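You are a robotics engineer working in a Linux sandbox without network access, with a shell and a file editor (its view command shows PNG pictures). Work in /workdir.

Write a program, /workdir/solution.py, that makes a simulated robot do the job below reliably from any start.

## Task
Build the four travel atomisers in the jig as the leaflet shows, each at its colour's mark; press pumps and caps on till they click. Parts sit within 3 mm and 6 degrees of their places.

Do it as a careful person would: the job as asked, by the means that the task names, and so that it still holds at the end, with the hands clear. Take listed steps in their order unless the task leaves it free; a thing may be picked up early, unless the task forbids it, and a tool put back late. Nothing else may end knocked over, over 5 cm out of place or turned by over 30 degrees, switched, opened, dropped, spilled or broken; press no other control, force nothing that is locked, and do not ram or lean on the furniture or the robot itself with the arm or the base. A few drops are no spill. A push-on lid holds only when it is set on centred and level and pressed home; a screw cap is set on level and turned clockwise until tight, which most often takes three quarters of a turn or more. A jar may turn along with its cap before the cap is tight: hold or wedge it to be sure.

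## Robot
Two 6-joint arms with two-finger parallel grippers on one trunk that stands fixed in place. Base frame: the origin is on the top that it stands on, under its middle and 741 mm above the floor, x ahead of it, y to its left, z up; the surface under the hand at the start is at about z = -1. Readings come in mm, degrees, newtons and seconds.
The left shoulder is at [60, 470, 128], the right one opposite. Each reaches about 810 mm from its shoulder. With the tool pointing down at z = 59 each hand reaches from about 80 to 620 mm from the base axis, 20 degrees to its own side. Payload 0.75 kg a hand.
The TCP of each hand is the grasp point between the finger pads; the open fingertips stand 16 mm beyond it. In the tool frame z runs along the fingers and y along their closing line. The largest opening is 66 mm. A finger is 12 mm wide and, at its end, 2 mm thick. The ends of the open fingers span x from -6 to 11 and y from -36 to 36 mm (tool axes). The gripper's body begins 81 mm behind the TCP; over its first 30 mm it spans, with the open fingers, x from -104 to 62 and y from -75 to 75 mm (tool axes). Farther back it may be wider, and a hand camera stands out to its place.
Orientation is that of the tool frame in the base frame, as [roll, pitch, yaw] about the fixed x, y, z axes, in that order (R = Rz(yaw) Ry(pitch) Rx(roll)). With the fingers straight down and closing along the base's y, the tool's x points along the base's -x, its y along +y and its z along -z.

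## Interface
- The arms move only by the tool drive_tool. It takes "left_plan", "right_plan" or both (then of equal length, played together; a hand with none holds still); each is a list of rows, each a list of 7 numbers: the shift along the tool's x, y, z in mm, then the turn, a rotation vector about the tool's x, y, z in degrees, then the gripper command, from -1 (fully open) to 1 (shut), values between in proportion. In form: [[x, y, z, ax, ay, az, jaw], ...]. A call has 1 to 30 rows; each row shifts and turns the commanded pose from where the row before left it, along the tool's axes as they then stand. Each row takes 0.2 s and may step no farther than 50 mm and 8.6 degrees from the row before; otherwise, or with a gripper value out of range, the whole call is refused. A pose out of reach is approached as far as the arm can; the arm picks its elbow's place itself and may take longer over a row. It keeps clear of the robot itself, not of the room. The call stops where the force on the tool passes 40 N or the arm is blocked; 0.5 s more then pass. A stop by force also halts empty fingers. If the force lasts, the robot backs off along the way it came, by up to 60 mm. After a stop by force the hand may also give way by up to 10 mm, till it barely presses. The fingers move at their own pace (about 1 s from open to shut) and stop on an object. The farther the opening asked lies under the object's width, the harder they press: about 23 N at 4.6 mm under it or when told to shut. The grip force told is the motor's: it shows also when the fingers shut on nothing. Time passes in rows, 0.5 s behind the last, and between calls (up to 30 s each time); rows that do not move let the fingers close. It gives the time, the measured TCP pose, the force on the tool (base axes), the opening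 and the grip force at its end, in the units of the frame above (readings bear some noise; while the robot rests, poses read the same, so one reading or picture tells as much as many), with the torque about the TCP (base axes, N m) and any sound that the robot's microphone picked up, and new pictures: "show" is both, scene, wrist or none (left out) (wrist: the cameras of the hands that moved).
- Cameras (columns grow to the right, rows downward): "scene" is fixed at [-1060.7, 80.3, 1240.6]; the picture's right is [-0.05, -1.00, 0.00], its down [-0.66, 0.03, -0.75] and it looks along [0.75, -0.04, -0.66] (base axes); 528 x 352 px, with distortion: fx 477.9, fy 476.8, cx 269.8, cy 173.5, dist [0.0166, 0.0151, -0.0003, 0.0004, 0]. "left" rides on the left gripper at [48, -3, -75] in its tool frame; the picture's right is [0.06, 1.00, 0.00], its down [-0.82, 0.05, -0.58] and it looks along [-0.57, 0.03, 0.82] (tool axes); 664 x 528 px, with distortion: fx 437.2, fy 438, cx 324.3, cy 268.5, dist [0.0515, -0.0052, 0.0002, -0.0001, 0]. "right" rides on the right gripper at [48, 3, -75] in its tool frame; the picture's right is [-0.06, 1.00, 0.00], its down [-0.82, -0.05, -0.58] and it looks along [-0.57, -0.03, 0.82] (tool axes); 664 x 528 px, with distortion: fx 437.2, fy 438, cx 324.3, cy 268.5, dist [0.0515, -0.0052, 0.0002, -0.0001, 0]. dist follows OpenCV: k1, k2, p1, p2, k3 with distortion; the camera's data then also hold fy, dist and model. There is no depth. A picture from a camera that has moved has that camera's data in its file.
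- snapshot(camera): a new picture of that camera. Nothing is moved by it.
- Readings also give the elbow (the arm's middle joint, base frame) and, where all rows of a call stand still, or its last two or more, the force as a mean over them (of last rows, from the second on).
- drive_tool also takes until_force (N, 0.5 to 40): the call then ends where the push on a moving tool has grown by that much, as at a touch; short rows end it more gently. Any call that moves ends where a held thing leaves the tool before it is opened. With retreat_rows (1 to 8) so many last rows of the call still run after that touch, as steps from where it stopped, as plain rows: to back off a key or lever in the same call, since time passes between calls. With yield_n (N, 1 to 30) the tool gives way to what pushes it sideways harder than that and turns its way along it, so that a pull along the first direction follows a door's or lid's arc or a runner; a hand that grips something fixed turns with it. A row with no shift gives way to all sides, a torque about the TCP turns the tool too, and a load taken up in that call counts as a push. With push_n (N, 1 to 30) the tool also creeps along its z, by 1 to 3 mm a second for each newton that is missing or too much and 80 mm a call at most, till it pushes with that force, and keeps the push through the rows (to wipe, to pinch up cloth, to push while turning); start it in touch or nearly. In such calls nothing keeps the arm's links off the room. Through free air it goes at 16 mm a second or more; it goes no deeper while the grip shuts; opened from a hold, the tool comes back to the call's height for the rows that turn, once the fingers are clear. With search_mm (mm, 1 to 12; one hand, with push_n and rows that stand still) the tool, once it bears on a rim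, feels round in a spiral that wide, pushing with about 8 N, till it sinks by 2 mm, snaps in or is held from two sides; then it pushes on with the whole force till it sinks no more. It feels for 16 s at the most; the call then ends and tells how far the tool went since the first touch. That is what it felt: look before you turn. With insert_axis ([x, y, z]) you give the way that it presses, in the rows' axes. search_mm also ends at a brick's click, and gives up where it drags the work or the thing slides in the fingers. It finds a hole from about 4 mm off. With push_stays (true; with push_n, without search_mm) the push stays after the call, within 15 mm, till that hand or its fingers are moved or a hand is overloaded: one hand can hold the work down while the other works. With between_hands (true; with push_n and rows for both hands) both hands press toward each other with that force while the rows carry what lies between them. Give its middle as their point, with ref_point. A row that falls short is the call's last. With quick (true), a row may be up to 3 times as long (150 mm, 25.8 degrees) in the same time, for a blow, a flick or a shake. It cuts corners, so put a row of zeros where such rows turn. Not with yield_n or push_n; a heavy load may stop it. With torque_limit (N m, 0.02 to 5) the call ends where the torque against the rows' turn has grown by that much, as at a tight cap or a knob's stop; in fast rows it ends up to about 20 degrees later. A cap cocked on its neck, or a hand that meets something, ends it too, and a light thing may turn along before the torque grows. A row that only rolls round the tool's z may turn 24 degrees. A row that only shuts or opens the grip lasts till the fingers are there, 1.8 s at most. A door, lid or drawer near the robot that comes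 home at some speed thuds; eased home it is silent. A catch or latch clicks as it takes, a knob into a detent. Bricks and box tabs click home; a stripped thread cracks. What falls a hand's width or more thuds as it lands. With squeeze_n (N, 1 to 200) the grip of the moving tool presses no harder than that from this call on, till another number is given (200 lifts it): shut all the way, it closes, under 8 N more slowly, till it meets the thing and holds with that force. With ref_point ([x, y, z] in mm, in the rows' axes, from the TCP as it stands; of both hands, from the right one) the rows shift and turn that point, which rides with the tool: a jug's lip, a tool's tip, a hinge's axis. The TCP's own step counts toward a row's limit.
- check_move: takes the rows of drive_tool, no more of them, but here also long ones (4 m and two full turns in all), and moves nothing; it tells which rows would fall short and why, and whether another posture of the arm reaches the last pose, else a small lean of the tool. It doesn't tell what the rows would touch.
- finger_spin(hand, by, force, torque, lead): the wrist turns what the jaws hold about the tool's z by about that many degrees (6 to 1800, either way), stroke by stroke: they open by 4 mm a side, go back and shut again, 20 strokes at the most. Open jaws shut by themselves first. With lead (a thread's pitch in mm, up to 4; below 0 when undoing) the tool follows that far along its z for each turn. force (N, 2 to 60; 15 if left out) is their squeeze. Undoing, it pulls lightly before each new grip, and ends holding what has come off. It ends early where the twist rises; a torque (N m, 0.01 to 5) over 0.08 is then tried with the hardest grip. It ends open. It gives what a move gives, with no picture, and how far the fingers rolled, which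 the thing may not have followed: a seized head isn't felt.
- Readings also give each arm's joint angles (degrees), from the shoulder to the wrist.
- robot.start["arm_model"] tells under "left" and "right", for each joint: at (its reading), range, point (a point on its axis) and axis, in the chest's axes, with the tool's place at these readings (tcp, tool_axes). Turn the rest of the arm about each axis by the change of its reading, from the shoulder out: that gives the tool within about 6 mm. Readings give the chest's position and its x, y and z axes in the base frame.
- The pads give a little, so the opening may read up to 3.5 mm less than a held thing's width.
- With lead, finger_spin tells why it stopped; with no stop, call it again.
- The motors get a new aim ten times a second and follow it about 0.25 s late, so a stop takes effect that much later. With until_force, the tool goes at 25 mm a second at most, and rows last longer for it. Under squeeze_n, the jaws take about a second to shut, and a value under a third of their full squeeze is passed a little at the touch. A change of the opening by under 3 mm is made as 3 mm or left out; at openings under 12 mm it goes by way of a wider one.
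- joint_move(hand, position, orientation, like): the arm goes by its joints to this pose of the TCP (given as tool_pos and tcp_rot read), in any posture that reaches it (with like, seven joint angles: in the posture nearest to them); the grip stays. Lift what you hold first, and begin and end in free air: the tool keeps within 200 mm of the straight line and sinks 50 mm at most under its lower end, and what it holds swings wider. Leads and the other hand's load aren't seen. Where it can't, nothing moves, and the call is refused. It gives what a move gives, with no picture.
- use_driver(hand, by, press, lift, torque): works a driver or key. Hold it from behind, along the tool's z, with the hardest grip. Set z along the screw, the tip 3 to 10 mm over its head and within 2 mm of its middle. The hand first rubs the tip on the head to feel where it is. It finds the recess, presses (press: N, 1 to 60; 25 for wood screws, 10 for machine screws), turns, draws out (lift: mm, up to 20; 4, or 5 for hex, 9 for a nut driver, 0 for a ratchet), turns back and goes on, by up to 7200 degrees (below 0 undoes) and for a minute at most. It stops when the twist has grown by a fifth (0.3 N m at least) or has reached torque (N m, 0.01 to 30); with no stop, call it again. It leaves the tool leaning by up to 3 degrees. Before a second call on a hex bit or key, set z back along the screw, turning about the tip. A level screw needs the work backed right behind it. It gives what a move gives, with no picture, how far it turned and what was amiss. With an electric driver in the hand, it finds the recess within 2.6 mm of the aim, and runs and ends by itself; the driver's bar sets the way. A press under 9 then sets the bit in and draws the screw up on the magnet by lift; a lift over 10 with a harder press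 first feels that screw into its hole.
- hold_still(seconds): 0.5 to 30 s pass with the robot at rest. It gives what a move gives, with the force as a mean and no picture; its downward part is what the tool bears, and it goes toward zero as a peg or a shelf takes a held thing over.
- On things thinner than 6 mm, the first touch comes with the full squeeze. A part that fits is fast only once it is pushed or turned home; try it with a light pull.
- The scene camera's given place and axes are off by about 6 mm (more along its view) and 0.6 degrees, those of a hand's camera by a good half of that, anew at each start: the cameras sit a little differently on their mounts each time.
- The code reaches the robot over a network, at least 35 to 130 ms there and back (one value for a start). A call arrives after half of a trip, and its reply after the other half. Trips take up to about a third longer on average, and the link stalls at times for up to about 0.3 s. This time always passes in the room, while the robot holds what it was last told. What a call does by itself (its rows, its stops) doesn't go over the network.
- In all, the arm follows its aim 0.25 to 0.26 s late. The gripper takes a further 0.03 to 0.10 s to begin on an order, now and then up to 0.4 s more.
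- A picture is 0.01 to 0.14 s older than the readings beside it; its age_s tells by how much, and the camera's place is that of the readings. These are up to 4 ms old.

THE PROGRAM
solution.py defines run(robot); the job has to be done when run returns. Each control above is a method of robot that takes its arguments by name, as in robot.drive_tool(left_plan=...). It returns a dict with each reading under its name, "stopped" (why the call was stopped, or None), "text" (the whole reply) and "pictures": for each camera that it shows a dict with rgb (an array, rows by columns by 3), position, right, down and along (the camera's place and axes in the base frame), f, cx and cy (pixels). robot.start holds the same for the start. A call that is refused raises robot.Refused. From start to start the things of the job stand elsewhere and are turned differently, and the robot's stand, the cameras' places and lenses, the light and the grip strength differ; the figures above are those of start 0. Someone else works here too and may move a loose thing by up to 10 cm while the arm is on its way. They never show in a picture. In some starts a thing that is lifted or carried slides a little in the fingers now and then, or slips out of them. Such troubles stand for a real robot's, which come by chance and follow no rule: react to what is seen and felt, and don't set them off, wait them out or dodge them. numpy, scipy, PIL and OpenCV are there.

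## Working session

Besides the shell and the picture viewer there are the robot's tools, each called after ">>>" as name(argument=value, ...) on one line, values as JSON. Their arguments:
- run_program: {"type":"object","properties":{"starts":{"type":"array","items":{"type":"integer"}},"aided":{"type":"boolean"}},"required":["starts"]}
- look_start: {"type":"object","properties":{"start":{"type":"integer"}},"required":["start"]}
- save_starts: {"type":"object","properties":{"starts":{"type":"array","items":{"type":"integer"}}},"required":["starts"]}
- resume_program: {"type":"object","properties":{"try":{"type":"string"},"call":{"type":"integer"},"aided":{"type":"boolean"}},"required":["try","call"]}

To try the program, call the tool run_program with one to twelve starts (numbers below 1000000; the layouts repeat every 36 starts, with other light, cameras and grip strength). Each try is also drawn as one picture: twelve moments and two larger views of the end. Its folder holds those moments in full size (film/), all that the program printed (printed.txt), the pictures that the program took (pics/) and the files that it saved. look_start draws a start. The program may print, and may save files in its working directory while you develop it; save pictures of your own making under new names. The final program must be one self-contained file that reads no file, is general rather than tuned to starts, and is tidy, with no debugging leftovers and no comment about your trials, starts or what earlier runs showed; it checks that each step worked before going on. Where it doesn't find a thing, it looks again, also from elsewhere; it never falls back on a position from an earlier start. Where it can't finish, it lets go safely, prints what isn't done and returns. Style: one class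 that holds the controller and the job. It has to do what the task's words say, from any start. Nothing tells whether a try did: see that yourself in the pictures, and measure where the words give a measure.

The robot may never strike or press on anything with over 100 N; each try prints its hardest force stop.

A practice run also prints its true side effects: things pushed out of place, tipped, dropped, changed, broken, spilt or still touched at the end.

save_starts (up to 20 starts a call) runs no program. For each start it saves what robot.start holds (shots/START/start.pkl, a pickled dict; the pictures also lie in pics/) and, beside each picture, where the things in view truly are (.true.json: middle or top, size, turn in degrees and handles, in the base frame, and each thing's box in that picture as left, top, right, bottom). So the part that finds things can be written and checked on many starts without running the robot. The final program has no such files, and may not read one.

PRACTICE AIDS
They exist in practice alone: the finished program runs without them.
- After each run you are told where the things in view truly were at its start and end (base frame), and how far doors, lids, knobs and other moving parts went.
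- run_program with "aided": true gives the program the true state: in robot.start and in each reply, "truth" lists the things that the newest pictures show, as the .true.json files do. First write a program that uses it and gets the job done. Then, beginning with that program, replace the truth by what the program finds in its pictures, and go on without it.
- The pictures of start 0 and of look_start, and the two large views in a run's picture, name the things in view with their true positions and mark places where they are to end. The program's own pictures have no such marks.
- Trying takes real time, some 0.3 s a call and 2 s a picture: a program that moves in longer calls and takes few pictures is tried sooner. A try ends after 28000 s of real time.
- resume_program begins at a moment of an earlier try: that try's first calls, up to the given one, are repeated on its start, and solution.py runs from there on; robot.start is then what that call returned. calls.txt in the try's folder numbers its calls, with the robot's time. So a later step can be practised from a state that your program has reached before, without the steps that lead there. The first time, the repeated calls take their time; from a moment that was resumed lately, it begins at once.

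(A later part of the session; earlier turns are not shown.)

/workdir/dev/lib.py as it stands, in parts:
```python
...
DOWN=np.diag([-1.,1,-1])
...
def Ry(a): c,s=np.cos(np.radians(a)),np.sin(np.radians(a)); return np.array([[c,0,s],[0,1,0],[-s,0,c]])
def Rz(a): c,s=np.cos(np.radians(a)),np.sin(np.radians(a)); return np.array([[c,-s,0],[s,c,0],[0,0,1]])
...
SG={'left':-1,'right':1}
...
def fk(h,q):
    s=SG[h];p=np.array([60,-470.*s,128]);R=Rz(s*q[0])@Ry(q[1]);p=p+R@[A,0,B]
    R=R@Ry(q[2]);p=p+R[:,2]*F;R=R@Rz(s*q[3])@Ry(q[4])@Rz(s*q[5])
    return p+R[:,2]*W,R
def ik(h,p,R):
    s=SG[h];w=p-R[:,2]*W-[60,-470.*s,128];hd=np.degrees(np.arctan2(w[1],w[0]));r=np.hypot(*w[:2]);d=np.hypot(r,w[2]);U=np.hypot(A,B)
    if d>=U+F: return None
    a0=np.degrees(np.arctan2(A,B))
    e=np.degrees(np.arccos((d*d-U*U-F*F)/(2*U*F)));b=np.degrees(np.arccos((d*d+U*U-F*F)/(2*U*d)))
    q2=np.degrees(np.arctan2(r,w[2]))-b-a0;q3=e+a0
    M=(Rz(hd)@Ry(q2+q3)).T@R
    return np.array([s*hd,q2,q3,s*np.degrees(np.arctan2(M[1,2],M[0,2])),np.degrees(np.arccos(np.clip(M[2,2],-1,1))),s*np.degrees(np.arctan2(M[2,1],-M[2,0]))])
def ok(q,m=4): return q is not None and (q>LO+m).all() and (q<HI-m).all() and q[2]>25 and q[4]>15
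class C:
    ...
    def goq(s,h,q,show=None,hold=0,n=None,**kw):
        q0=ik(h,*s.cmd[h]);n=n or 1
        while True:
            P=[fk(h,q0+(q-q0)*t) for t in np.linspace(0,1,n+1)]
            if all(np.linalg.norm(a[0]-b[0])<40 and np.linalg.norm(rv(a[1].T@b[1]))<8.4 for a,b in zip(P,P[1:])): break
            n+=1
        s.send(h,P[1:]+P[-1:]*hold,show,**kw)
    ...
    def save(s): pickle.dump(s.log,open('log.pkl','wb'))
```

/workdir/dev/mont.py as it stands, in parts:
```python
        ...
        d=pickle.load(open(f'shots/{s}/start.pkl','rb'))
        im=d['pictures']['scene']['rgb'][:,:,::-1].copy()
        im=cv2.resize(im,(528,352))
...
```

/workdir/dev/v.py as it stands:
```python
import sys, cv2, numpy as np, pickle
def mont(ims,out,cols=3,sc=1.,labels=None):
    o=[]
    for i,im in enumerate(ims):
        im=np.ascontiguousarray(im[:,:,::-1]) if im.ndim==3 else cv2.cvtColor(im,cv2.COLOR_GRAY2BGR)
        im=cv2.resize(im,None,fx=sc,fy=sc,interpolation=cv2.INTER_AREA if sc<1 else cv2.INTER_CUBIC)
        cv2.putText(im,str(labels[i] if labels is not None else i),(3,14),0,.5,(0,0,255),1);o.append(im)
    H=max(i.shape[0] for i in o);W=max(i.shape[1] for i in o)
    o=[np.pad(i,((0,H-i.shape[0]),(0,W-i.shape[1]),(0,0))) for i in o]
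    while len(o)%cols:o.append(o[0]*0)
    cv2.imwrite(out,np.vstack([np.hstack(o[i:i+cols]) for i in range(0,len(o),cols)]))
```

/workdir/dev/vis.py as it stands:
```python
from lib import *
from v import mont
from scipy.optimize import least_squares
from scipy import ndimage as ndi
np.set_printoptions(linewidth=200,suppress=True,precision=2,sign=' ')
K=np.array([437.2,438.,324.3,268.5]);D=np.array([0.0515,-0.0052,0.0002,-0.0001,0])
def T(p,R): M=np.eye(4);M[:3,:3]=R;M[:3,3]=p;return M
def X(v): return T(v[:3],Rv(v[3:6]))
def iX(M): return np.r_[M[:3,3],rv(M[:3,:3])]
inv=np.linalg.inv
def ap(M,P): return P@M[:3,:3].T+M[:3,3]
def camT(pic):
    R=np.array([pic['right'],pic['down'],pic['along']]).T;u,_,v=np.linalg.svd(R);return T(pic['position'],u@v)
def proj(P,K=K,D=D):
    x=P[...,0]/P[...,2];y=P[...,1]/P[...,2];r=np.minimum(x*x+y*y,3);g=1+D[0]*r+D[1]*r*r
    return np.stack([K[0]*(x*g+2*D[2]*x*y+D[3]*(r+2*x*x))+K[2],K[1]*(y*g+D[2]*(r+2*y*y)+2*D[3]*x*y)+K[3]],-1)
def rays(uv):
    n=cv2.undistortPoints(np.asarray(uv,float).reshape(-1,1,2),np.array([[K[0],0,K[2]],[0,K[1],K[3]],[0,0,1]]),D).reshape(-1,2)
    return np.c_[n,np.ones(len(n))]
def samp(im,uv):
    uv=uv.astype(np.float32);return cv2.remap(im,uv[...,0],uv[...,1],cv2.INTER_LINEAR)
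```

View /workdir/dev/a.png

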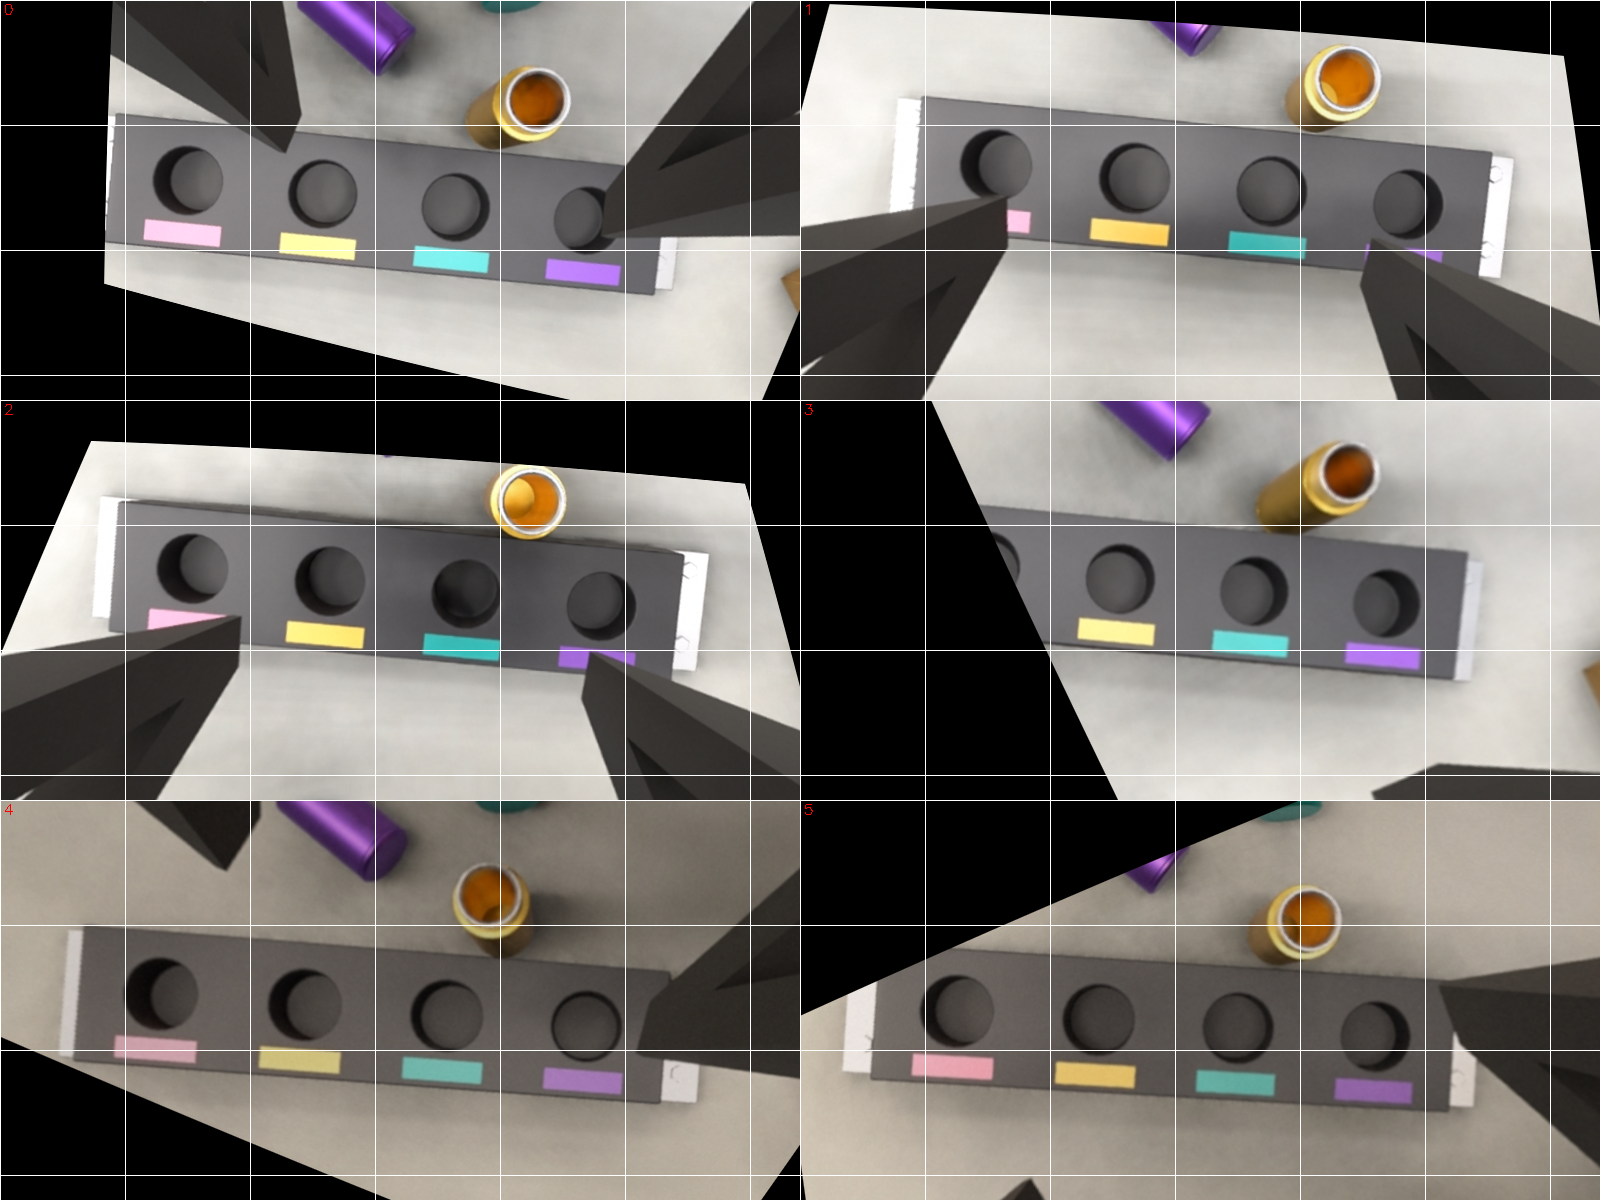

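```bash
cd /workdir/dev; cat > jigfit.py <<'E'
from vis import *
import sys
G0=np.array([54,13.75,-21,4,15,-26,26,112.])
def model(g):
    pitch,rh,mx,mw,ml,x0,x1,hl=g;P=[];N=[];k=[]
    def line(a,b,n,cnt,kind):
        for t in (np.arange(cnt)+.5)/cnt: P.append([*(np.array(a)*(1-t)+np.array(b)*t),0]);N.append([*n,0]);k.append(kind)
    for i in range(4):
        y=(1.5-i)*pitch
        for s in(-1,1):
            line((mx+s*mw,y-ml+1),(mx+s*mw,y+ml-1),(-s,0),12,0 if s>0 else 3);line((mx-mw+1,y+s*ml),(mx+mw-1,y+s*ml),(0,-s),4,0)
        for a in np.arange(36)*np.pi/18: P.append([rh*np.cos(a),y+rh*np.sin(a),0]);N.append([np.cos(a),np.sin(a),0]);k.append(1)
    line((x0,-hl),(x0,hl),(-1,0),60,2);line((x1,-hl),(x1,hl),(1,0),60,2)
    for s in(-1,1): line((x0,s*hl),(x1,s*hl),(0,s),16,2)
    return np.array(P),np.array(N,float),np.array(k)
def fmask(h):
    m=np.ones((528,664),np.uint8)
    cv2.fillPoly(m,[np.array([[0,215],[185,150],[200,215],[75,528],[0,528]]),np.array([[664,215],[465,160],[448,220],[545,528],[664,528]])],0);m[:3]=m[-3:]=0;m[:,:3]=m[:,-3:]=0
    return m.astype(np.float32)
def edges(gray,m,M,P,N,k,rng):
    uv=proj(ap(M,P));t=proj(ap(M,P+.1*np.cross(N,[0,0,1])))-uv;n=np.c_[-t[:,1],t[:,0]];n/=np.linalg.norm(n,axis=1)[:,None]
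    n*=np.sign(((proj(ap(M,P+.1*N))-uv)*n).sum(1))[:,None]
    s=np.arange(-rng-2,rng+2.1,.5);S=uv[:,None]+s[None,:,None]*n[:,None]
    pr=samp(gray,S);g=pr[:,4:]-pr[:,:-4];s=s[2:-2]
    j=np.argmax(g[:,1:-1],1)+1;i=np.arange(len(P));a,b,c=g[i,j-1],g[i,j],g[i,j+1]
    d=s[j]+.25*(a-c)/np.minimum(a-2*b+c,-1e-6)
    okk=(samp(m,S).min(1)>.99)&(b>6)&(b>=a)&(b>=c)
    cam=inv(M)[:3,3];okk&=(k!=2)|(((cam-P)*N).sum(1)<-3)
    return okk,uv+d[:,None]*n,n
def fit(pic,h,J,g=G0):
    gray=cv2.GaussianBlur(pic['rgb'].max(2).astype(np.float32),(0,0),.7);m=fmask(h);P,N,k=model(g)
    M=inv(camT(pic))@J
    best=None
    sel=k!=1
    for dz in(-10,-5,0,5,10):
      o=np.stack(np.meshgrid(np.arange(-30,31,1.5),np.arange(-30,31,1.5),[dz]),-1).reshape(-1,1,3)
      a=proj(ap(M,P+N*1.5+o));b=proj(ap(M,P-N*1.5+o));sc=(np.clip(samp(gray,a)-samp(gray,b),-40,40)*samp(m,a)*samp(m,b)*np.where(k==2,.2,1)).sum(1)
      if best is None or sc.max()>best[0]: best=(sc.max(),o[sc.argmax(),0])
    M0=M=M@T(best[1],np.eye(3));x=np.zeros(6)
    for rng in(8,6,4,2,2):
        okk,e,n=edges(gray,m,M,P,N,k,rng)
        r=least_squares(lambda x:np.r_[((proj(ap(M0@X(x),P[okk]))-e[okk])*n[okk]).sum(1),x*.01],x,loss='cauchy',f_scale=rng/5);x=r.x;M=M0@X(x)
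    return M,okk,e,n,np.median(abs(r.fun))
if __name__=='__main__':
    L=[l for l in pickle.load(open('../runs/005_start0/log.pkl','rb')) if l['r'].get('pictures')]
    L=L[:48]+L[53:101]
    J=T([240,73,18],Rz(-5.5));out=[]
    for l in L:
        pic=l['r']['pictures'][l['h']];M,okk,e,n,res=fit(pic,l['h'],J);out.append(dict(h=l['h'],q=l['q'],qc=l['qc'],C=camT(pic),M=M,ok=okk,e=e,n=n,res=res))
    print(np.array([o['res'] for o in out]),[o['ok'].sum().item() for o in out])
    pickle.dump(out,open('fits0.pkl','wb'))
    from scipy.sparse import lil_matrix
    out=[o for o in out if o['res']<.5]
    def f(x):
        g=np.r_[54,x[:7]];P,N,k=model(g);return np.concatenate([((proj(ap(o['M']@X(x[14+6*i:20+6*i]),P[o['ok']]),K+x[7:11],D+[x[11]/100,x[12]/100,0,0,0])-o['e'][o['ok']])*o['n'][o['ok']]).sum(1)+x[13] for i,o in enumerate(out)])
    x=np.r_[G0[1:],np.zeros(7+6*len(out))]
    for it in range(6):
        r=f(x);w=1/np.sqrt(1+(r/.3)**2);Jm=np.zeros((len(r),len(x)));ix=np.cumsum([0]+[o['ok'].sum() for o in out])
        for j in range(14): d=x*0;d[j]=1e-4;Jm[:,j]=(f(x+d)-r)/1e-4
        for j in range(6):
            d=x*0;d[14+j::6]=1e-4;c=(f(x+d)-r)/1e-4
            for i in range(len(out)):Jm[ix[i]:ix[i+1],14+6*i+j]=c[ix[i]:ix[i+1]]
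        Jm*=w[:,None];x-=np.linalg.solve(Jm.T@Jm,Jm.T@(r*w))
    print(x[:14],np.median(abs(f(x))))
    for i,o in enumerate(out):o['M']=o['M']@X(x[14+6*i:20+6*i])
    pickle.dump(out,open('fits0.pkl','wb'))
E
time python3 jigfit.py
```

```text
[ 0.47  0.26  0.4   0.35  0.33  0.23  0.39  0.28  0.29  0.33  0.35  0.22  0.22  0.19  0.23  0.19  0.26  0.2   0.29  0.26  0.32  0.3   0.2   0.25  0.4   0.21  0.33  0.36  0.41  0.39  0.38  0.34  0.3
  0.23  0.34  0.3   0.35  0.29  0.38  0.37  0.24  0.43  0.27  0.39  0.42  0.4   0.37  0.43  0.36  0.35  0.31  0.19  0.26  0.25  0.29  0.4   0.27  0.28  0.13  0.18  0.21  0.2   0.22  0.23  0.28  0.24
  0.47  0.31  0.23  0.34  0.34  0.23  0.19  0.57  0.31  0.31  0.33  0.3   0.31  0.33  0.25  0.26  0.22  0.3   0.27  0.45  0.27  0.44  0.21  0.38  0.41  0.38  0.38  0.34  0.37  0.32] [254, 264, 258, 274, 286, 261, 265, 269, 269, 245, 329, 244, 234, 245, 236, 233, 242, 221, 276, 279, 337, 316, 221, 246, 317, 312, 322, 324, 314, 309, 335, 343, 313, 285, 255, 290, 295, 268, 311, 282, 245, 320, 299, 284, 246, 284, 300, 245, 336, 319, 300, 282, 296, 270, 259, 266, 322, 348, 168, 248, 217, 250, 228, 277, 225, 283, 330, 254, 323, 288, 283, 249, 216, 207, 222, 271, 266, 249, 256, 258, 301, 264, 290, 273, 214, 340, 307, 224, 243, 333, 201, 248, 278, 269, 267, 241]
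[ 13.86 -21.08   4.04  15.04 -27.66  24.36 112.02  -2.06  -1.1    1.22  -1.51   0.03  -0.05  -0.2 ] 0.14369569453242173
real	0m35.166s
user	0m36.103s
sys	0m2.094s
```

```bash
cd /workdir/dev; cat > kin.py <<'E'
from vis import *
out=pickle.load(open('fits0.pkl','rb'))
def CAM(h):
    s=SG[h];return T([48.2,2.6*s,-74.9],Rz(3.4*s)@Ry(-35)@Rz(90))
def frames(h,q):
    s=SG[h];p0=np.array([60,-470.*s,128]);R0=Rz(s*q[0]);R1=R0@Ry(q[1]);p1=p0+R1@[A,0,B];R2=R1@Ry(q[2]);p2=p1+R2[:,2]*F
    R3=R2@Rz(s*q[3]);R4=R3@Ry(q[4]);R5=R4@Rz(s*q[5])
    return [p0,p0,p1,p2,p2,p2],[s*R0[:,2],R1[:,1],R2[:,1],s*R3[:,2],R4[:,1],s*R5[:,2]],R5
def grav(h,q):
    p,a,R=frames(h,q);ms=[(1,.8,p[1]*.3+p[2]*.7),(2,.75,p[2]*.45+p[3]*.55),(5,.8,p[3]+R@[0,0,90])]
    return np.array([sum(m*9.81e-3*np.cross(c-p[j],[0,0,-1])@a[j] for l,m,c in ms if l>=j) for j in range(6)])
if __name__=='__main__':
  for i,o in enumerate(out[:16]+out[44:64]): print(o['h'],o['q'].round(0),iX(o['C']@o['M']))
  for o in out:
    o['Tm']=o['C']@inv(CAM(o['h']));o['q']=ik(o['h'],o['Tm'][:3,3],o['Tm'][:3,:3]);o['g']=grav(o['h'],o['q'])
  for h in SG:
    O=[o for o in out if o['h']==h];em=np.mean([o['q']-o['qc'] for o in O],0)
    for name,use in(('cam',[0]),('off',[1]),('cam+off',[0,1]),('+grav',[0,1,2]),('+gravsign',[0,1,3]),('+both',[0,1,2,3]),('+fric',[0,1,2,3,4])):
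        def f(x,reg=True):
            J=T(x[:3],Rz(x[3]));P=np.zeros((5,6));P[use]=x[4:].reshape(-1,6);r=[]
            for o in O:
                q=o['q']+P[1]+P[2]*o['g']+P[3]*np.tanh(o['g']/.05)+P[4]*(o['q']-o['qc']-em)
                r.append(iX(inv(J)@T(*fk(h,q))@CAM(h)@X(P[0])@o['M']))
            return np.r_[(np.array(r)*[1,1,1,1,1,2]).ravel(),x[4:]*.05] if reg else np.array(r)
        x=least_squares(f,np.r_[240,73,18,-5.5,np.zeros(6*len(use))],loss='soft_l1').x
        print(h,name,f(x,False).std(0),x[:4]);
        if len(use)>1:print(x[4:].reshape(-1,6))
E
python3 kin.py
```

```text
left [ 74.  28.  73.  -8.  91. 124.] [242.97  69.34  21.88   1.15   0.4   -5.38]
left [ 74.  20.  74. -14.  92. -62.] [246.17  72.05  22.27   1.19   1.03  -5.13]
left [  66.    2.  102.    3.   63.  132.] [242.36  70.09  19.47   1.11   0.18  -5.78]
left [66. 11. 77.  0. 93. -2.] [245.44  74.78  20.46   1.63   0.93  -5.14]
left [ 77.  15.  74.  -7.  95. 110.] [245.25  69.79  22.49   1.05   0.3   -5.  ]
left [ 55.  27.  73.  20.  91.  38.] [240.34  73.73  17.47   1.48   0.65  -5.75]
left [ 76.  16.  88. -11.  78. 107.] [242.72  68.39  22.3    1.29   0.3   -5.51]
left [ 43.  -5. 108.  30.  69. 108.] [237.04  74.99  13.88   1.86   2.52  -5.83]
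left [ 55.   9.  90.  10.  77. -82.] [242.42  75.63  16.41   1.47   0.26  -5.52]
left [  78.   13.   90.  -22.   75. -104.] [245.53  69.17  23.59   1.19   2.45  -5.42]
left [ 65.  -6. 100.   8.  73.  73.] [243.94  71.93  19.64   1.46   0.26  -5.33]
left [  71.   20.   79.  -10.   82. -115.] [245.18  70.93  21.68   1.02   0.11  -5.44]
left [  71.   22.   79.  -10.   81. -116.] [244.57  70.64  21.75   0.99   0.13  -5.52]
left [  71.   20.   79.  -10.   81. -115.] [244.88  70.92  21.96   1.     0.08  -5.45]
left [  71.   20.   79.  -10.   82. -115.] [244.96  70.71  21.8    1.02   0.2   -5.43]
left [  71.   20.   78.  -10.   82. -115.] [245.17  71.16  21.76   0.93   0.06  -5.39]
left [ 63.  17.  86.   5.  87.  65.] [240.01  71.89  18.71   1.53   1.32  -5.64]
left [ 63.  16.  86.   5.  86.  65.] [240.43  72.14  18.73   1.55   1.24  -5.6 ]
left [ 63.  16.  85.   5.  86.  64.] [240.65  72.26  18.95   1.53   1.26  -5.57]
left [ 63.  17.  86.   5.  87.  65.] [239.91  71.72  18.75   1.52   1.27  -5.63]
right [ 53.  28.  75.  30.  71. -83.] [241.01  78.76  29.57   1.41   0.62  -4.5 ]
right [  71.   34.   41.    5.  105.   26.] [236.18  78.05  29.56   2.23   2.34  -3.89]
right [ 60.  23.  70.  25.  76.  77.] [235.74  75.31  29.25   1.95   3.03  -4.32]
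right [ 59.  38.  47.  27.  88.  93.] [234.15  75.55  28.66   1.83   2.85  -4.32]
right [ 72.  41.  37.  -5. 100. -51.] [235.48  81.07  29.38   2.22   2.13  -3.85]
right [  66.   36.   50.   15.   83.  124.] [231.73  76.97  28.87   2.01   4.16  -4.22]
right [ 77.  36.  50. -12.  89. -92.] [232.53  82.46  29.45   2.43   2.49  -3.67]
right [ 80.  40.  38. -13. 101.  12.] [234.14  79.2   28.98   2.44   1.95  -3.6 ]
right [  78.   41.   34.  -14.   98. -131.] [230.21  82.93  27.88   2.36   3.83  -3.5 ]
right [ 55.  33.  55.  21.  84. -94.] [239.22  81.09  30.58   1.59   0.56  -4.22]
right [  65.   22.   81.   13.   62.  138.] [233.26  77.37  30.52   2.3    4.31  -4.24]
right [  75.   48.   32.  -10.   96. -128.] [231.05  81.52  27.74   2.21   3.47  -3.62]
right [  75.   51.   32.  -10.   96. -128.] [231.35  80.96  27.21   2.16   3.34  -3.66]
right [  75.   49.   32.  -10.   96. -129.] [231.29  81.29  27.63   2.18   3.49  -3.61]
right [  75.   51.   31.  -10.   96. -128.] [231.16  80.88  27.33   2.24   3.35  -3.64]
right [  75.   49.   31.   -9.   96. -128.] [230.94  81.44  27.45   2.22   3.39  -3.64]
left cam [ 1.86  1.84  2.48  0.32  0.76  0.28] [243.17  72.    20.71  -4.61]
left off [ 0.97  0.74  0.64  0.26  0.67  0.09] [235.62  64.23  24.63  -4.36]
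left cam+off [ 0.41  0.48  0.66  0.23  0.68  0.08] [235.52  64.76  25.77  -4.01]
[[-0.16 -0.34 -0.05 -0.34  0.15 -0.55]
 [ 0.   -0.71 -0.04  1.79 -0.36  0.67]]
left +grav [ 0.39  0.56  0.66  0.22  0.68  0.07] [236.54  63.48  23.48  -4.15]
[[-0.13 -0.72  0.71 -0.32  0.15 -0.48]
 [ 0.   -0.45 -3.01  1.72 -0.56  0.59]
 [-0.    0.01  0.81 -0.13 -0.43  0.  ]]
left +gravsign [ 0.43  0.48  0.65  0.23  0.7   0.08] [235.56  64.73  24.15  -4.1 ]
[[-0.13 -1.11  1.13 -0.33  0.14 -0.52]
 [-0.   -0.35 -0.01  1.79 -0.39  0.61]
 [-0.   -0.35 -0.01  0.06  0.05  0.  ]]
left +both [ 0.42  0.56  0.67  0.2   0.67  0.08] [236.73  63.42  24.05  -4.24]
[[-0.12 -0.46  0.32 -0.32  0.13 -0.45]
 [ 0.01 -0.21 -1.55  1.69 -0.55  0.55]
 [ 0.    0.01  0.82 -0.94 -0.25 -0.  ]
 [ 0.   -0.21 -1.55  0.11 -0.04  0.  ]]
left +fric [ 0.42  0.57  0.68  0.2   0.68  0.08] [237.01  63.29  23.96  -4.29]
[[-0.12 -0.52  0.52 -0.29  0.12 -0.42]
 [ 0.   -0.19 -1.62  1.65 -0.53  0.52]
 [-0.    0.    0.85 -0.81 -0.15  0.  ]
 [-0.   -0.19 -1.62  0.08 -0.05  0.  ]
 [-0.01  0.01  0.03  0.13  0.05  0.04]]
right cam [ 1.51  0.8   1.58  0.7   1.32  0.34] [233.09  79.26  24.39  -2.25]
right off [ 1.69  0.97  0.86  0.5   1.05  0.1 ] [ 234.62   68.36   24.5     0.27]
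right cam+off [ 0.6   0.4   0.79  0.18  0.87  0.08] [235.74  69.98  18.93  -2.45]
[[ 1.38 -3.26  3.19 -0.23  0.75 -1.17]
 [ 0.    0.32  0.32 -1.04  0.97 -0.22]]
right +grav [ 0.66  0.46  0.79  0.21  0.83  0.1 ] [236.76  70.74  23.21  -2.35]
[[ 1.28 -0.25 -1.18 -0.24  0.76 -1.19]
 [ 0.01  1.06  0.67 -1.21  1.07 -0.32]
 [ 0.   -0.04 -0.24 -1.69 -0.52  0.  ]]
right +gravsign [ 0.63  0.39  0.79  0.19  0.87  0.09] [235.85  70.2   18.11  -2.36]
[[ 1.29 -3.52  3.59 -0.23  0.75 -1.18]
 [ 0.    0.18  0.15 -1.05  0.9  -0.3 ]
 [ 0.    0.18  0.15  0.    0.05  0.  ]]
right +both [ 0.69  0.47  0.78  0.21  0.84  0.1 ] [237.    70.8   22.99  -2.36]
[[ 1.3  -0.43 -1.09 -0.27  0.76 -1.19]
 [-0.    0.54  0.32 -1.24  1.06 -0.32]
 [ 0.   -0.04 -0.23 -2.12 -0.45 -0.  ]
 [-0.    0.54  0.32  0.08 -0.01  0.  ]]
right +fric [ 0.68  0.5   0.81  0.23  0.83  0.1 ] [237.5   71.09  22.93  -2.34]
[[ 1.27 -0.33 -1.39 -0.32  0.78 -1.19]
 [-0.02  0.63  0.15 -1.28  1.06 -0.35]
 [ 0.   -0.05 -0.17 -2.33 -0.47 -0.  ]
 [ 0.    0.63  0.15  0.11 -0.02 -0.  ]
 [ 0.04 -0.01 -0.   -0.11 -0.05  0.18]]
```

```bash
cd /workdir/dev; python3 -c "
from vis import *
a=cv2.imread('../runs/004_start0/pics/007_left.png')[:,:,::-1];b=cv2.imread('../runs/004_start0/pics/010_left.png')[:,:,::-1];c=cv2.imread('../runs/004_start0/pics/013_left.png')[:,:,::-1];d=cv2.imread('../runs/004_start0/pics/016_right.png')[:,:,::-1]
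mont([a[130:280,340:520],b[0:150,320:500],b[40:190,0:180],c[30:180,0:180],d[100:250,310:490],a[330:480,330:510]],'a.png',3,3)
"
```

```text
(no output)
```

View /workdir/dev/a.png

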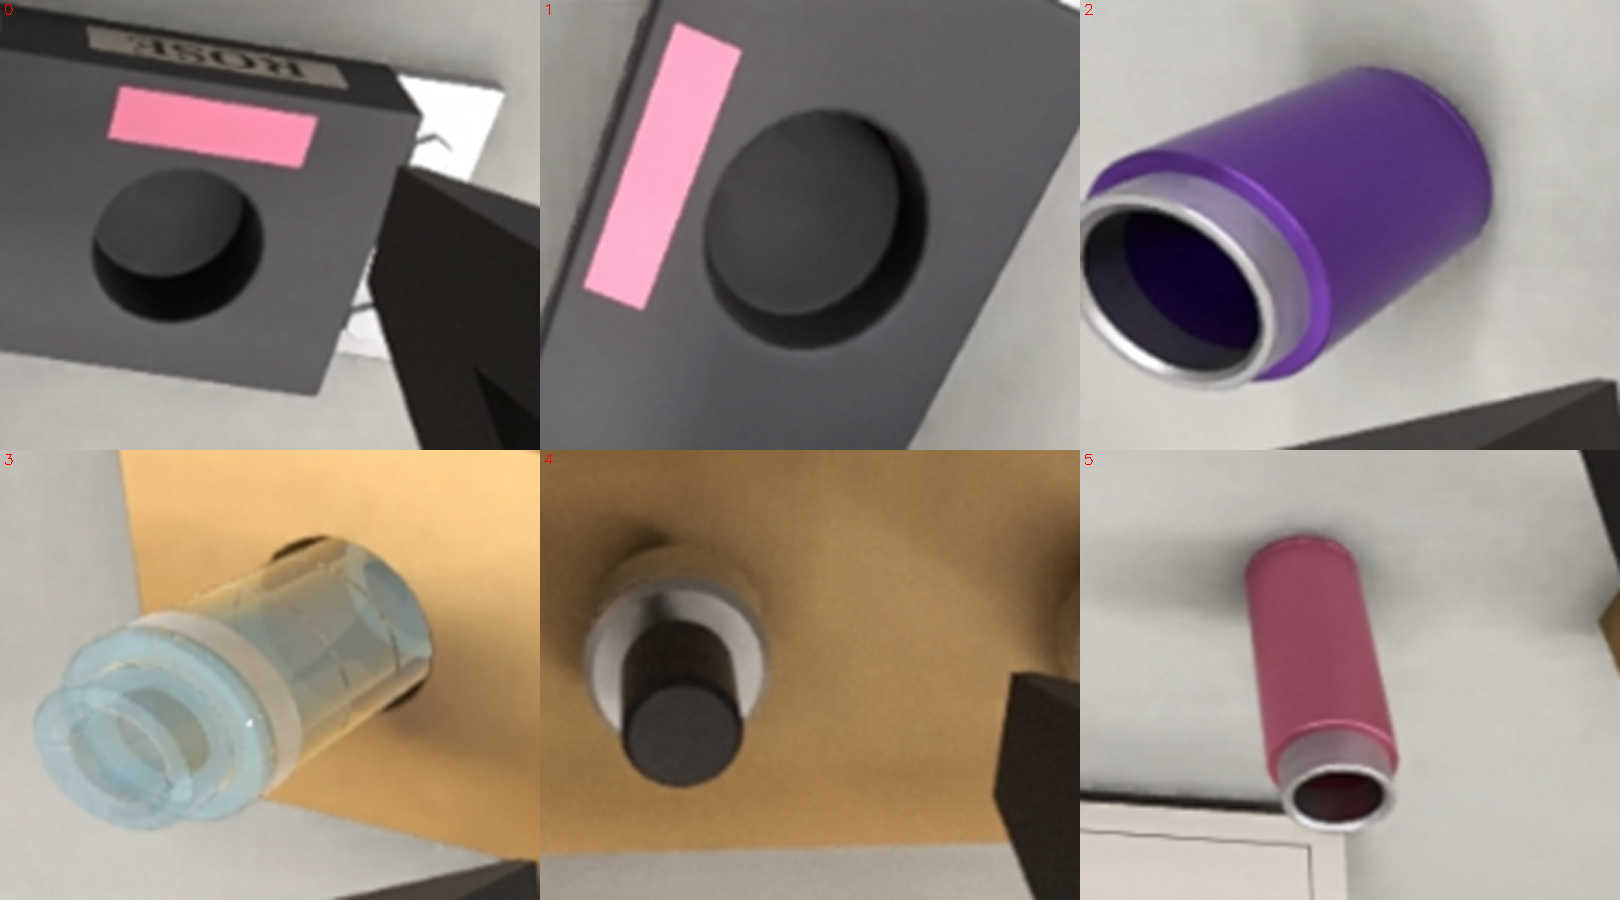

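```bash
cd /workdir/dev; cat > kin2.py <<'E'
from kin import *
from jigfit import model,G0
for o in out:
    o['Tm']=o['C']@inv(CAM(o['h']));o['q']=ik(o['h'],o['Tm'][:3,3],o['Tm'][:3,:3]);o['g']=grav(o['h'],o['q'])
em={h:np.mean([o['q']-o['qc'] for o in out if o['h']==h],0) for h in SG}
g0=np.array([54,13.86,-21.08,4.04,15.04,-27.66,24.36,112.02]);P0,N0,k=model(g0);dP=np.array([model(g0+np.eye(8)[i])[0]-P0 for i in range(1,8)])
blocks=dict(J=np.full(4,50.),g=np.full(7,1.),z=np.full(2,1.),bias=np.full(3,1.),Jt=np.full(2,2.))
per=dict(cam=[3,3,4,.5,.5,.5],off=[2]*6,grav=[1]*6,fric=[.5]*6,K=[3,3,3,3,1],base=[3,3,3,.5,.5,.5],link=[2,2,2],sign=[1]*6,tool=[3,3,3,2,2,2])
def run(use):
    names=[(n,None) for n in('J','g','z','bias')]+[(n,h) for h in SG for n in use]
    sig=[np.array(blocks[n] if h is None else per[n],float) for n,h in names];ix=np.cumsum([0]+[len(s) for s in sig]);sig=np.concatenate(sig)
    def un(x): return {nm:x[ix[i]:ix[i+1]] for i,nm in enumerate(names)}
    def f(x):
        d=un(x);j=d['J',None]+[236,66,22,-4];J=T(j[:3],Rz(j[3]));P=P0+np.tensordot(d['g',None],dP,1);P[:,2]+=np.r_[d['z',None][0],0,d['z',None][1],d['z',None][0]][k];b=np.r_[d['bias',None],d['bias',None][0]][k];r=[]
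        for o in out:
            h=o['h'];G=lambda n:d.get((n,h),np.zeros(len(per[n])))
            q=o['q']+G('off')+G('grav')*o['g']+G('fric')*(o['q']-o['qc']-em[h])+G('sign')*np.tanh(o['g']/.05);S=T([60,-470*SG[h],0],np.eye(3))
            M=inv(S@X(G('base'))@inv(S)@T(*fk(h,q))@X(G('tool'))@CAM(h)@X(G('cam')))@J;s=o['ok']
            r.append(((proj(ap(M,P[s]),K+G('K')[:4],D+[G('K')[4]/100,0,0,0,0])-o['e'][s])*o['n'][s]).sum(1)+b[s])
        return np.concatenate(r)
    x=np.zeros(len(sig))
    for it in range(7):
        r=f(x);w=1/np.sqrt(1+(r/[30,3,1,.5,.5,.5,.5][it])**2)/.3;Jm=np.stack([(f(x+1e-4*e)-r)/1e-4 for e in np.eye(len(x))],1)*w[:,None]
        H=Jm.T@Jm+np.diag(sig**-2);x-=np.linalg.solve(H,Jm.T@(r*w)+x/sig**2)
    r=f(x);print(use,'med %.3f p90 %.3f'%(np.median(abs(r)),np.percentile(abs(r),90)));sd=un(np.sqrt(np.diag(inv(H))))
    for n,v in un(x).items():
        if n[0] in('J','cam','off',use[-1]) or len(use)==3:print('  ',n,v,sd[n] if n[0]==use[-1] else '')
import sys
for use in(['cam','off'],['cam','off','K'],['cam','off','K','grav'],['cam','off','K','grav','sign'],['cam','off','K','grav','fric'],['cam','off','K','grav','base']):run(use)
E
time python3 kin2.py
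```

```text
['cam', 'off'] med 0.254 p90 0.698
   ('J', None) [-0.32  1.21 -3.27  0.72] 
   ('cam', 'left') [ 0.07  1.31 -1.96 -0.3  -0.19 -0.23] 
   ('off', 'left') [-0.53  0.31  0.07  2.32 -0.42  1.26] [ 0.    0.01  0.01  0.    0.    0.48]
   ('cam', 'right') [ 1.84 -1.06  1.04 -0.12  0.07 -0.08] 
   ('off', 'right') [-0.48  0.41  0.52 -0.31  1.23 -1.06] [ 0.    0.    0.    0.    0.    0.48]
['cam', 'off', 'K'] med 0.252 p90 0.693
   ('J', None) [-0.38  1.19 -3.23  0.72] 
   ('g', None) [ 0.07  0.07 -0.01 -0.01 -0.47 -0.49 -0.06] 
   ('z', None) [ 1.19 -0.26] 
   ('bias', None) [-0.2  -0.36  0.24] 
   ('cam', 'left') [ 0.07  1.12 -1.38 -0.14 -0.18 -0.22] 
   ('off', 'left') [-0.52  0.31  0.06  2.32 -0.41  1.28] 
   ('K', 'left') [-0.82 -0.49  0.2  -1.52 -0.05] [ 0.13  0.13  0.05  0.14  0.03]
   ('cam', 'right') [ 1.82 -1.24  1.66  0.14  0.03 -0.11] 
   ('off', 'right') [-0.47  0.41  0.52 -0.32  1.23 -1.03] 
   ('K', 'right') [-1.26 -0.83 -0.5  -2.31  0.27] [ 0.12  0.11  0.04  0.13  0.03]
['cam', 'off', 'K', 'grav'] med 0.237 p90 0.639
   ('J', None) [-2.02  1.95 -3.33  0.8 ] 
   ('cam', 'left') [ 0.1   0.13 -0.27 -0.12 -0.26 -0.29] 
   ('off', 'left') [-0.38 -0.35 -0.25  2.34 -0.49  1.42] 
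   ('grav', 'left') [ 0.    0.04  0.2   0.57 -0.07  0.  ] [ 1.    0.    0.01  0.02  0.02  1.  ]
   ('cam', 'right') [ 1.83 -0.85  1.12  0.11  0.03 -0.1 ] 
   ('off', 'right') [-0.29  0.34  0.82 -0.31  1.15 -0.93] 
   ('grav', 'right') [ 0.    0.01 -0.07 -0.07  0.    0.  ] [ 1.    0.    0.01  0.02  0.02  1.  ]
['cam', 'off', 'K', 'grav', 'sign'] med 0.235 p90 0.639
   ('J', None) [-1.99  1.95 -3.48  0.8 ] 
   ('cam', 'left') [ 0.1   0.06 -0.17 -0.11 -0.26 -0.29] 
   ('off', 'left') [-0.38 -0.27 -0.23  2.33 -0.49  1.43] 
   ('sign', 'left') [ 0.   -0.07 -0.06 -0.   -0.    0.  ] [ 1.    0.89  0.89  0.    0.    1.  ]
   ('cam', 'right') [ 1.79 -0.97  1.35  0.11  0.03 -0.1 ] 
   ('off', 'right') [-0.29  0.27  0.67 -0.31  1.13 -0.94] 
   ('sign', 'right') [ 0.    0.07  0.17 -0.    0.02  0.  ] [ 1.    0.89  0.89  0.    0.    1.  ]
['cam', 'off', 'K', 'grav', 'fric'] med 0.221 p90 0.628
   ('J', None) [-2.21  2.04 -3.19  0.79] 
   ('cam', 'left') [ 0.04  0.03 -0.08 -0.14 -0.24 -0.28] 
   ('off', 'left') [-0.36 -0.4  -0.13  2.33 -0.47  1.44] 
   ('fric', 'left') [-0.04 -0.01  0.01 -0.02  0.04  0.  ] [ 0.    0.    0.    0.    0.    0.01]
   ('cam', 'right') [ 1.9  -0.81  0.81  0.1   0.02 -0.11] 
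   ('off', 'right') [-0.27  0.34  0.94 -0.31  1.13 -0.91] 
   ('fric', 'right') [-0.01  0.    0.01 -0.08  0.01 -0.01] [ 0.    0.    0.    0.    0.    0.01]
['cam', 'off', 'K', 'grav', 'base'] med 0.216 p90 0.587
   ('J', None) [-2.74  0.99 -1.94  0.73] 
   ('cam', 'left') [ 0.02  0.05 -0.46 -0.15 -0.24 -0.28] 
   ('off', 'left') [-0.2   0.46 -0.32  2.33 -0.48  1.52] 
   ('base', 'left') [ 0.01  0.8  -0.21 -0.21 -0.82  0.02] [ 2.98  2.12  2.12  0.04  0.03  0.49]
   ('cam', 'right') [ 1.87 -0.99  1.36  0.08  0.03 -0.1 ] 
   ('off', 'right') [-0.23  1.1   0.8  -0.31  1.06 -0.83] 
   ('base', 'right') [-0.   -0.81  0.22  0.43 -1.   -0.01] [ 2.98  2.12  2.12  0.03  0.03  0.49]
real	0m38.058s
user	0m42.285s
sys	0m0.228s
```

```bash
cd /workdir
cat > solution.py <<'E'
import sys; sys.path.insert(0,'/workdir/dev')
from lib import *
def run(robot):
    c=C(robot)
    for h in SG: c.goq(h,ik(h,np.array([260,-360.*SG[h],280]),DOWN),'wrist',hold=1)
    for h in SG:
        s=-SG[h]
        for x,y,z,yaw,tilt in [(300,300,280,80,10),(330,330,280,-170,15),(260,280,280,-90,5),(130,130,270,0,15),(250,130,280,0,5),(300,130,280,-170,5)]:
            q=ik(h,np.array([x,y*s,z*1.]),Rz(yaw*s)@Ry(tilt)@DOWN)
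            if ok(q): c.goq(h,q,'wrist',hold=1)
            else: print('skip',q)
        c.goq(h,ik(h,np.array([260,-360.*SG[h],280]),Rz(-120*s)@DOWN))
    c.save()
E
```

```text
(no output)
```

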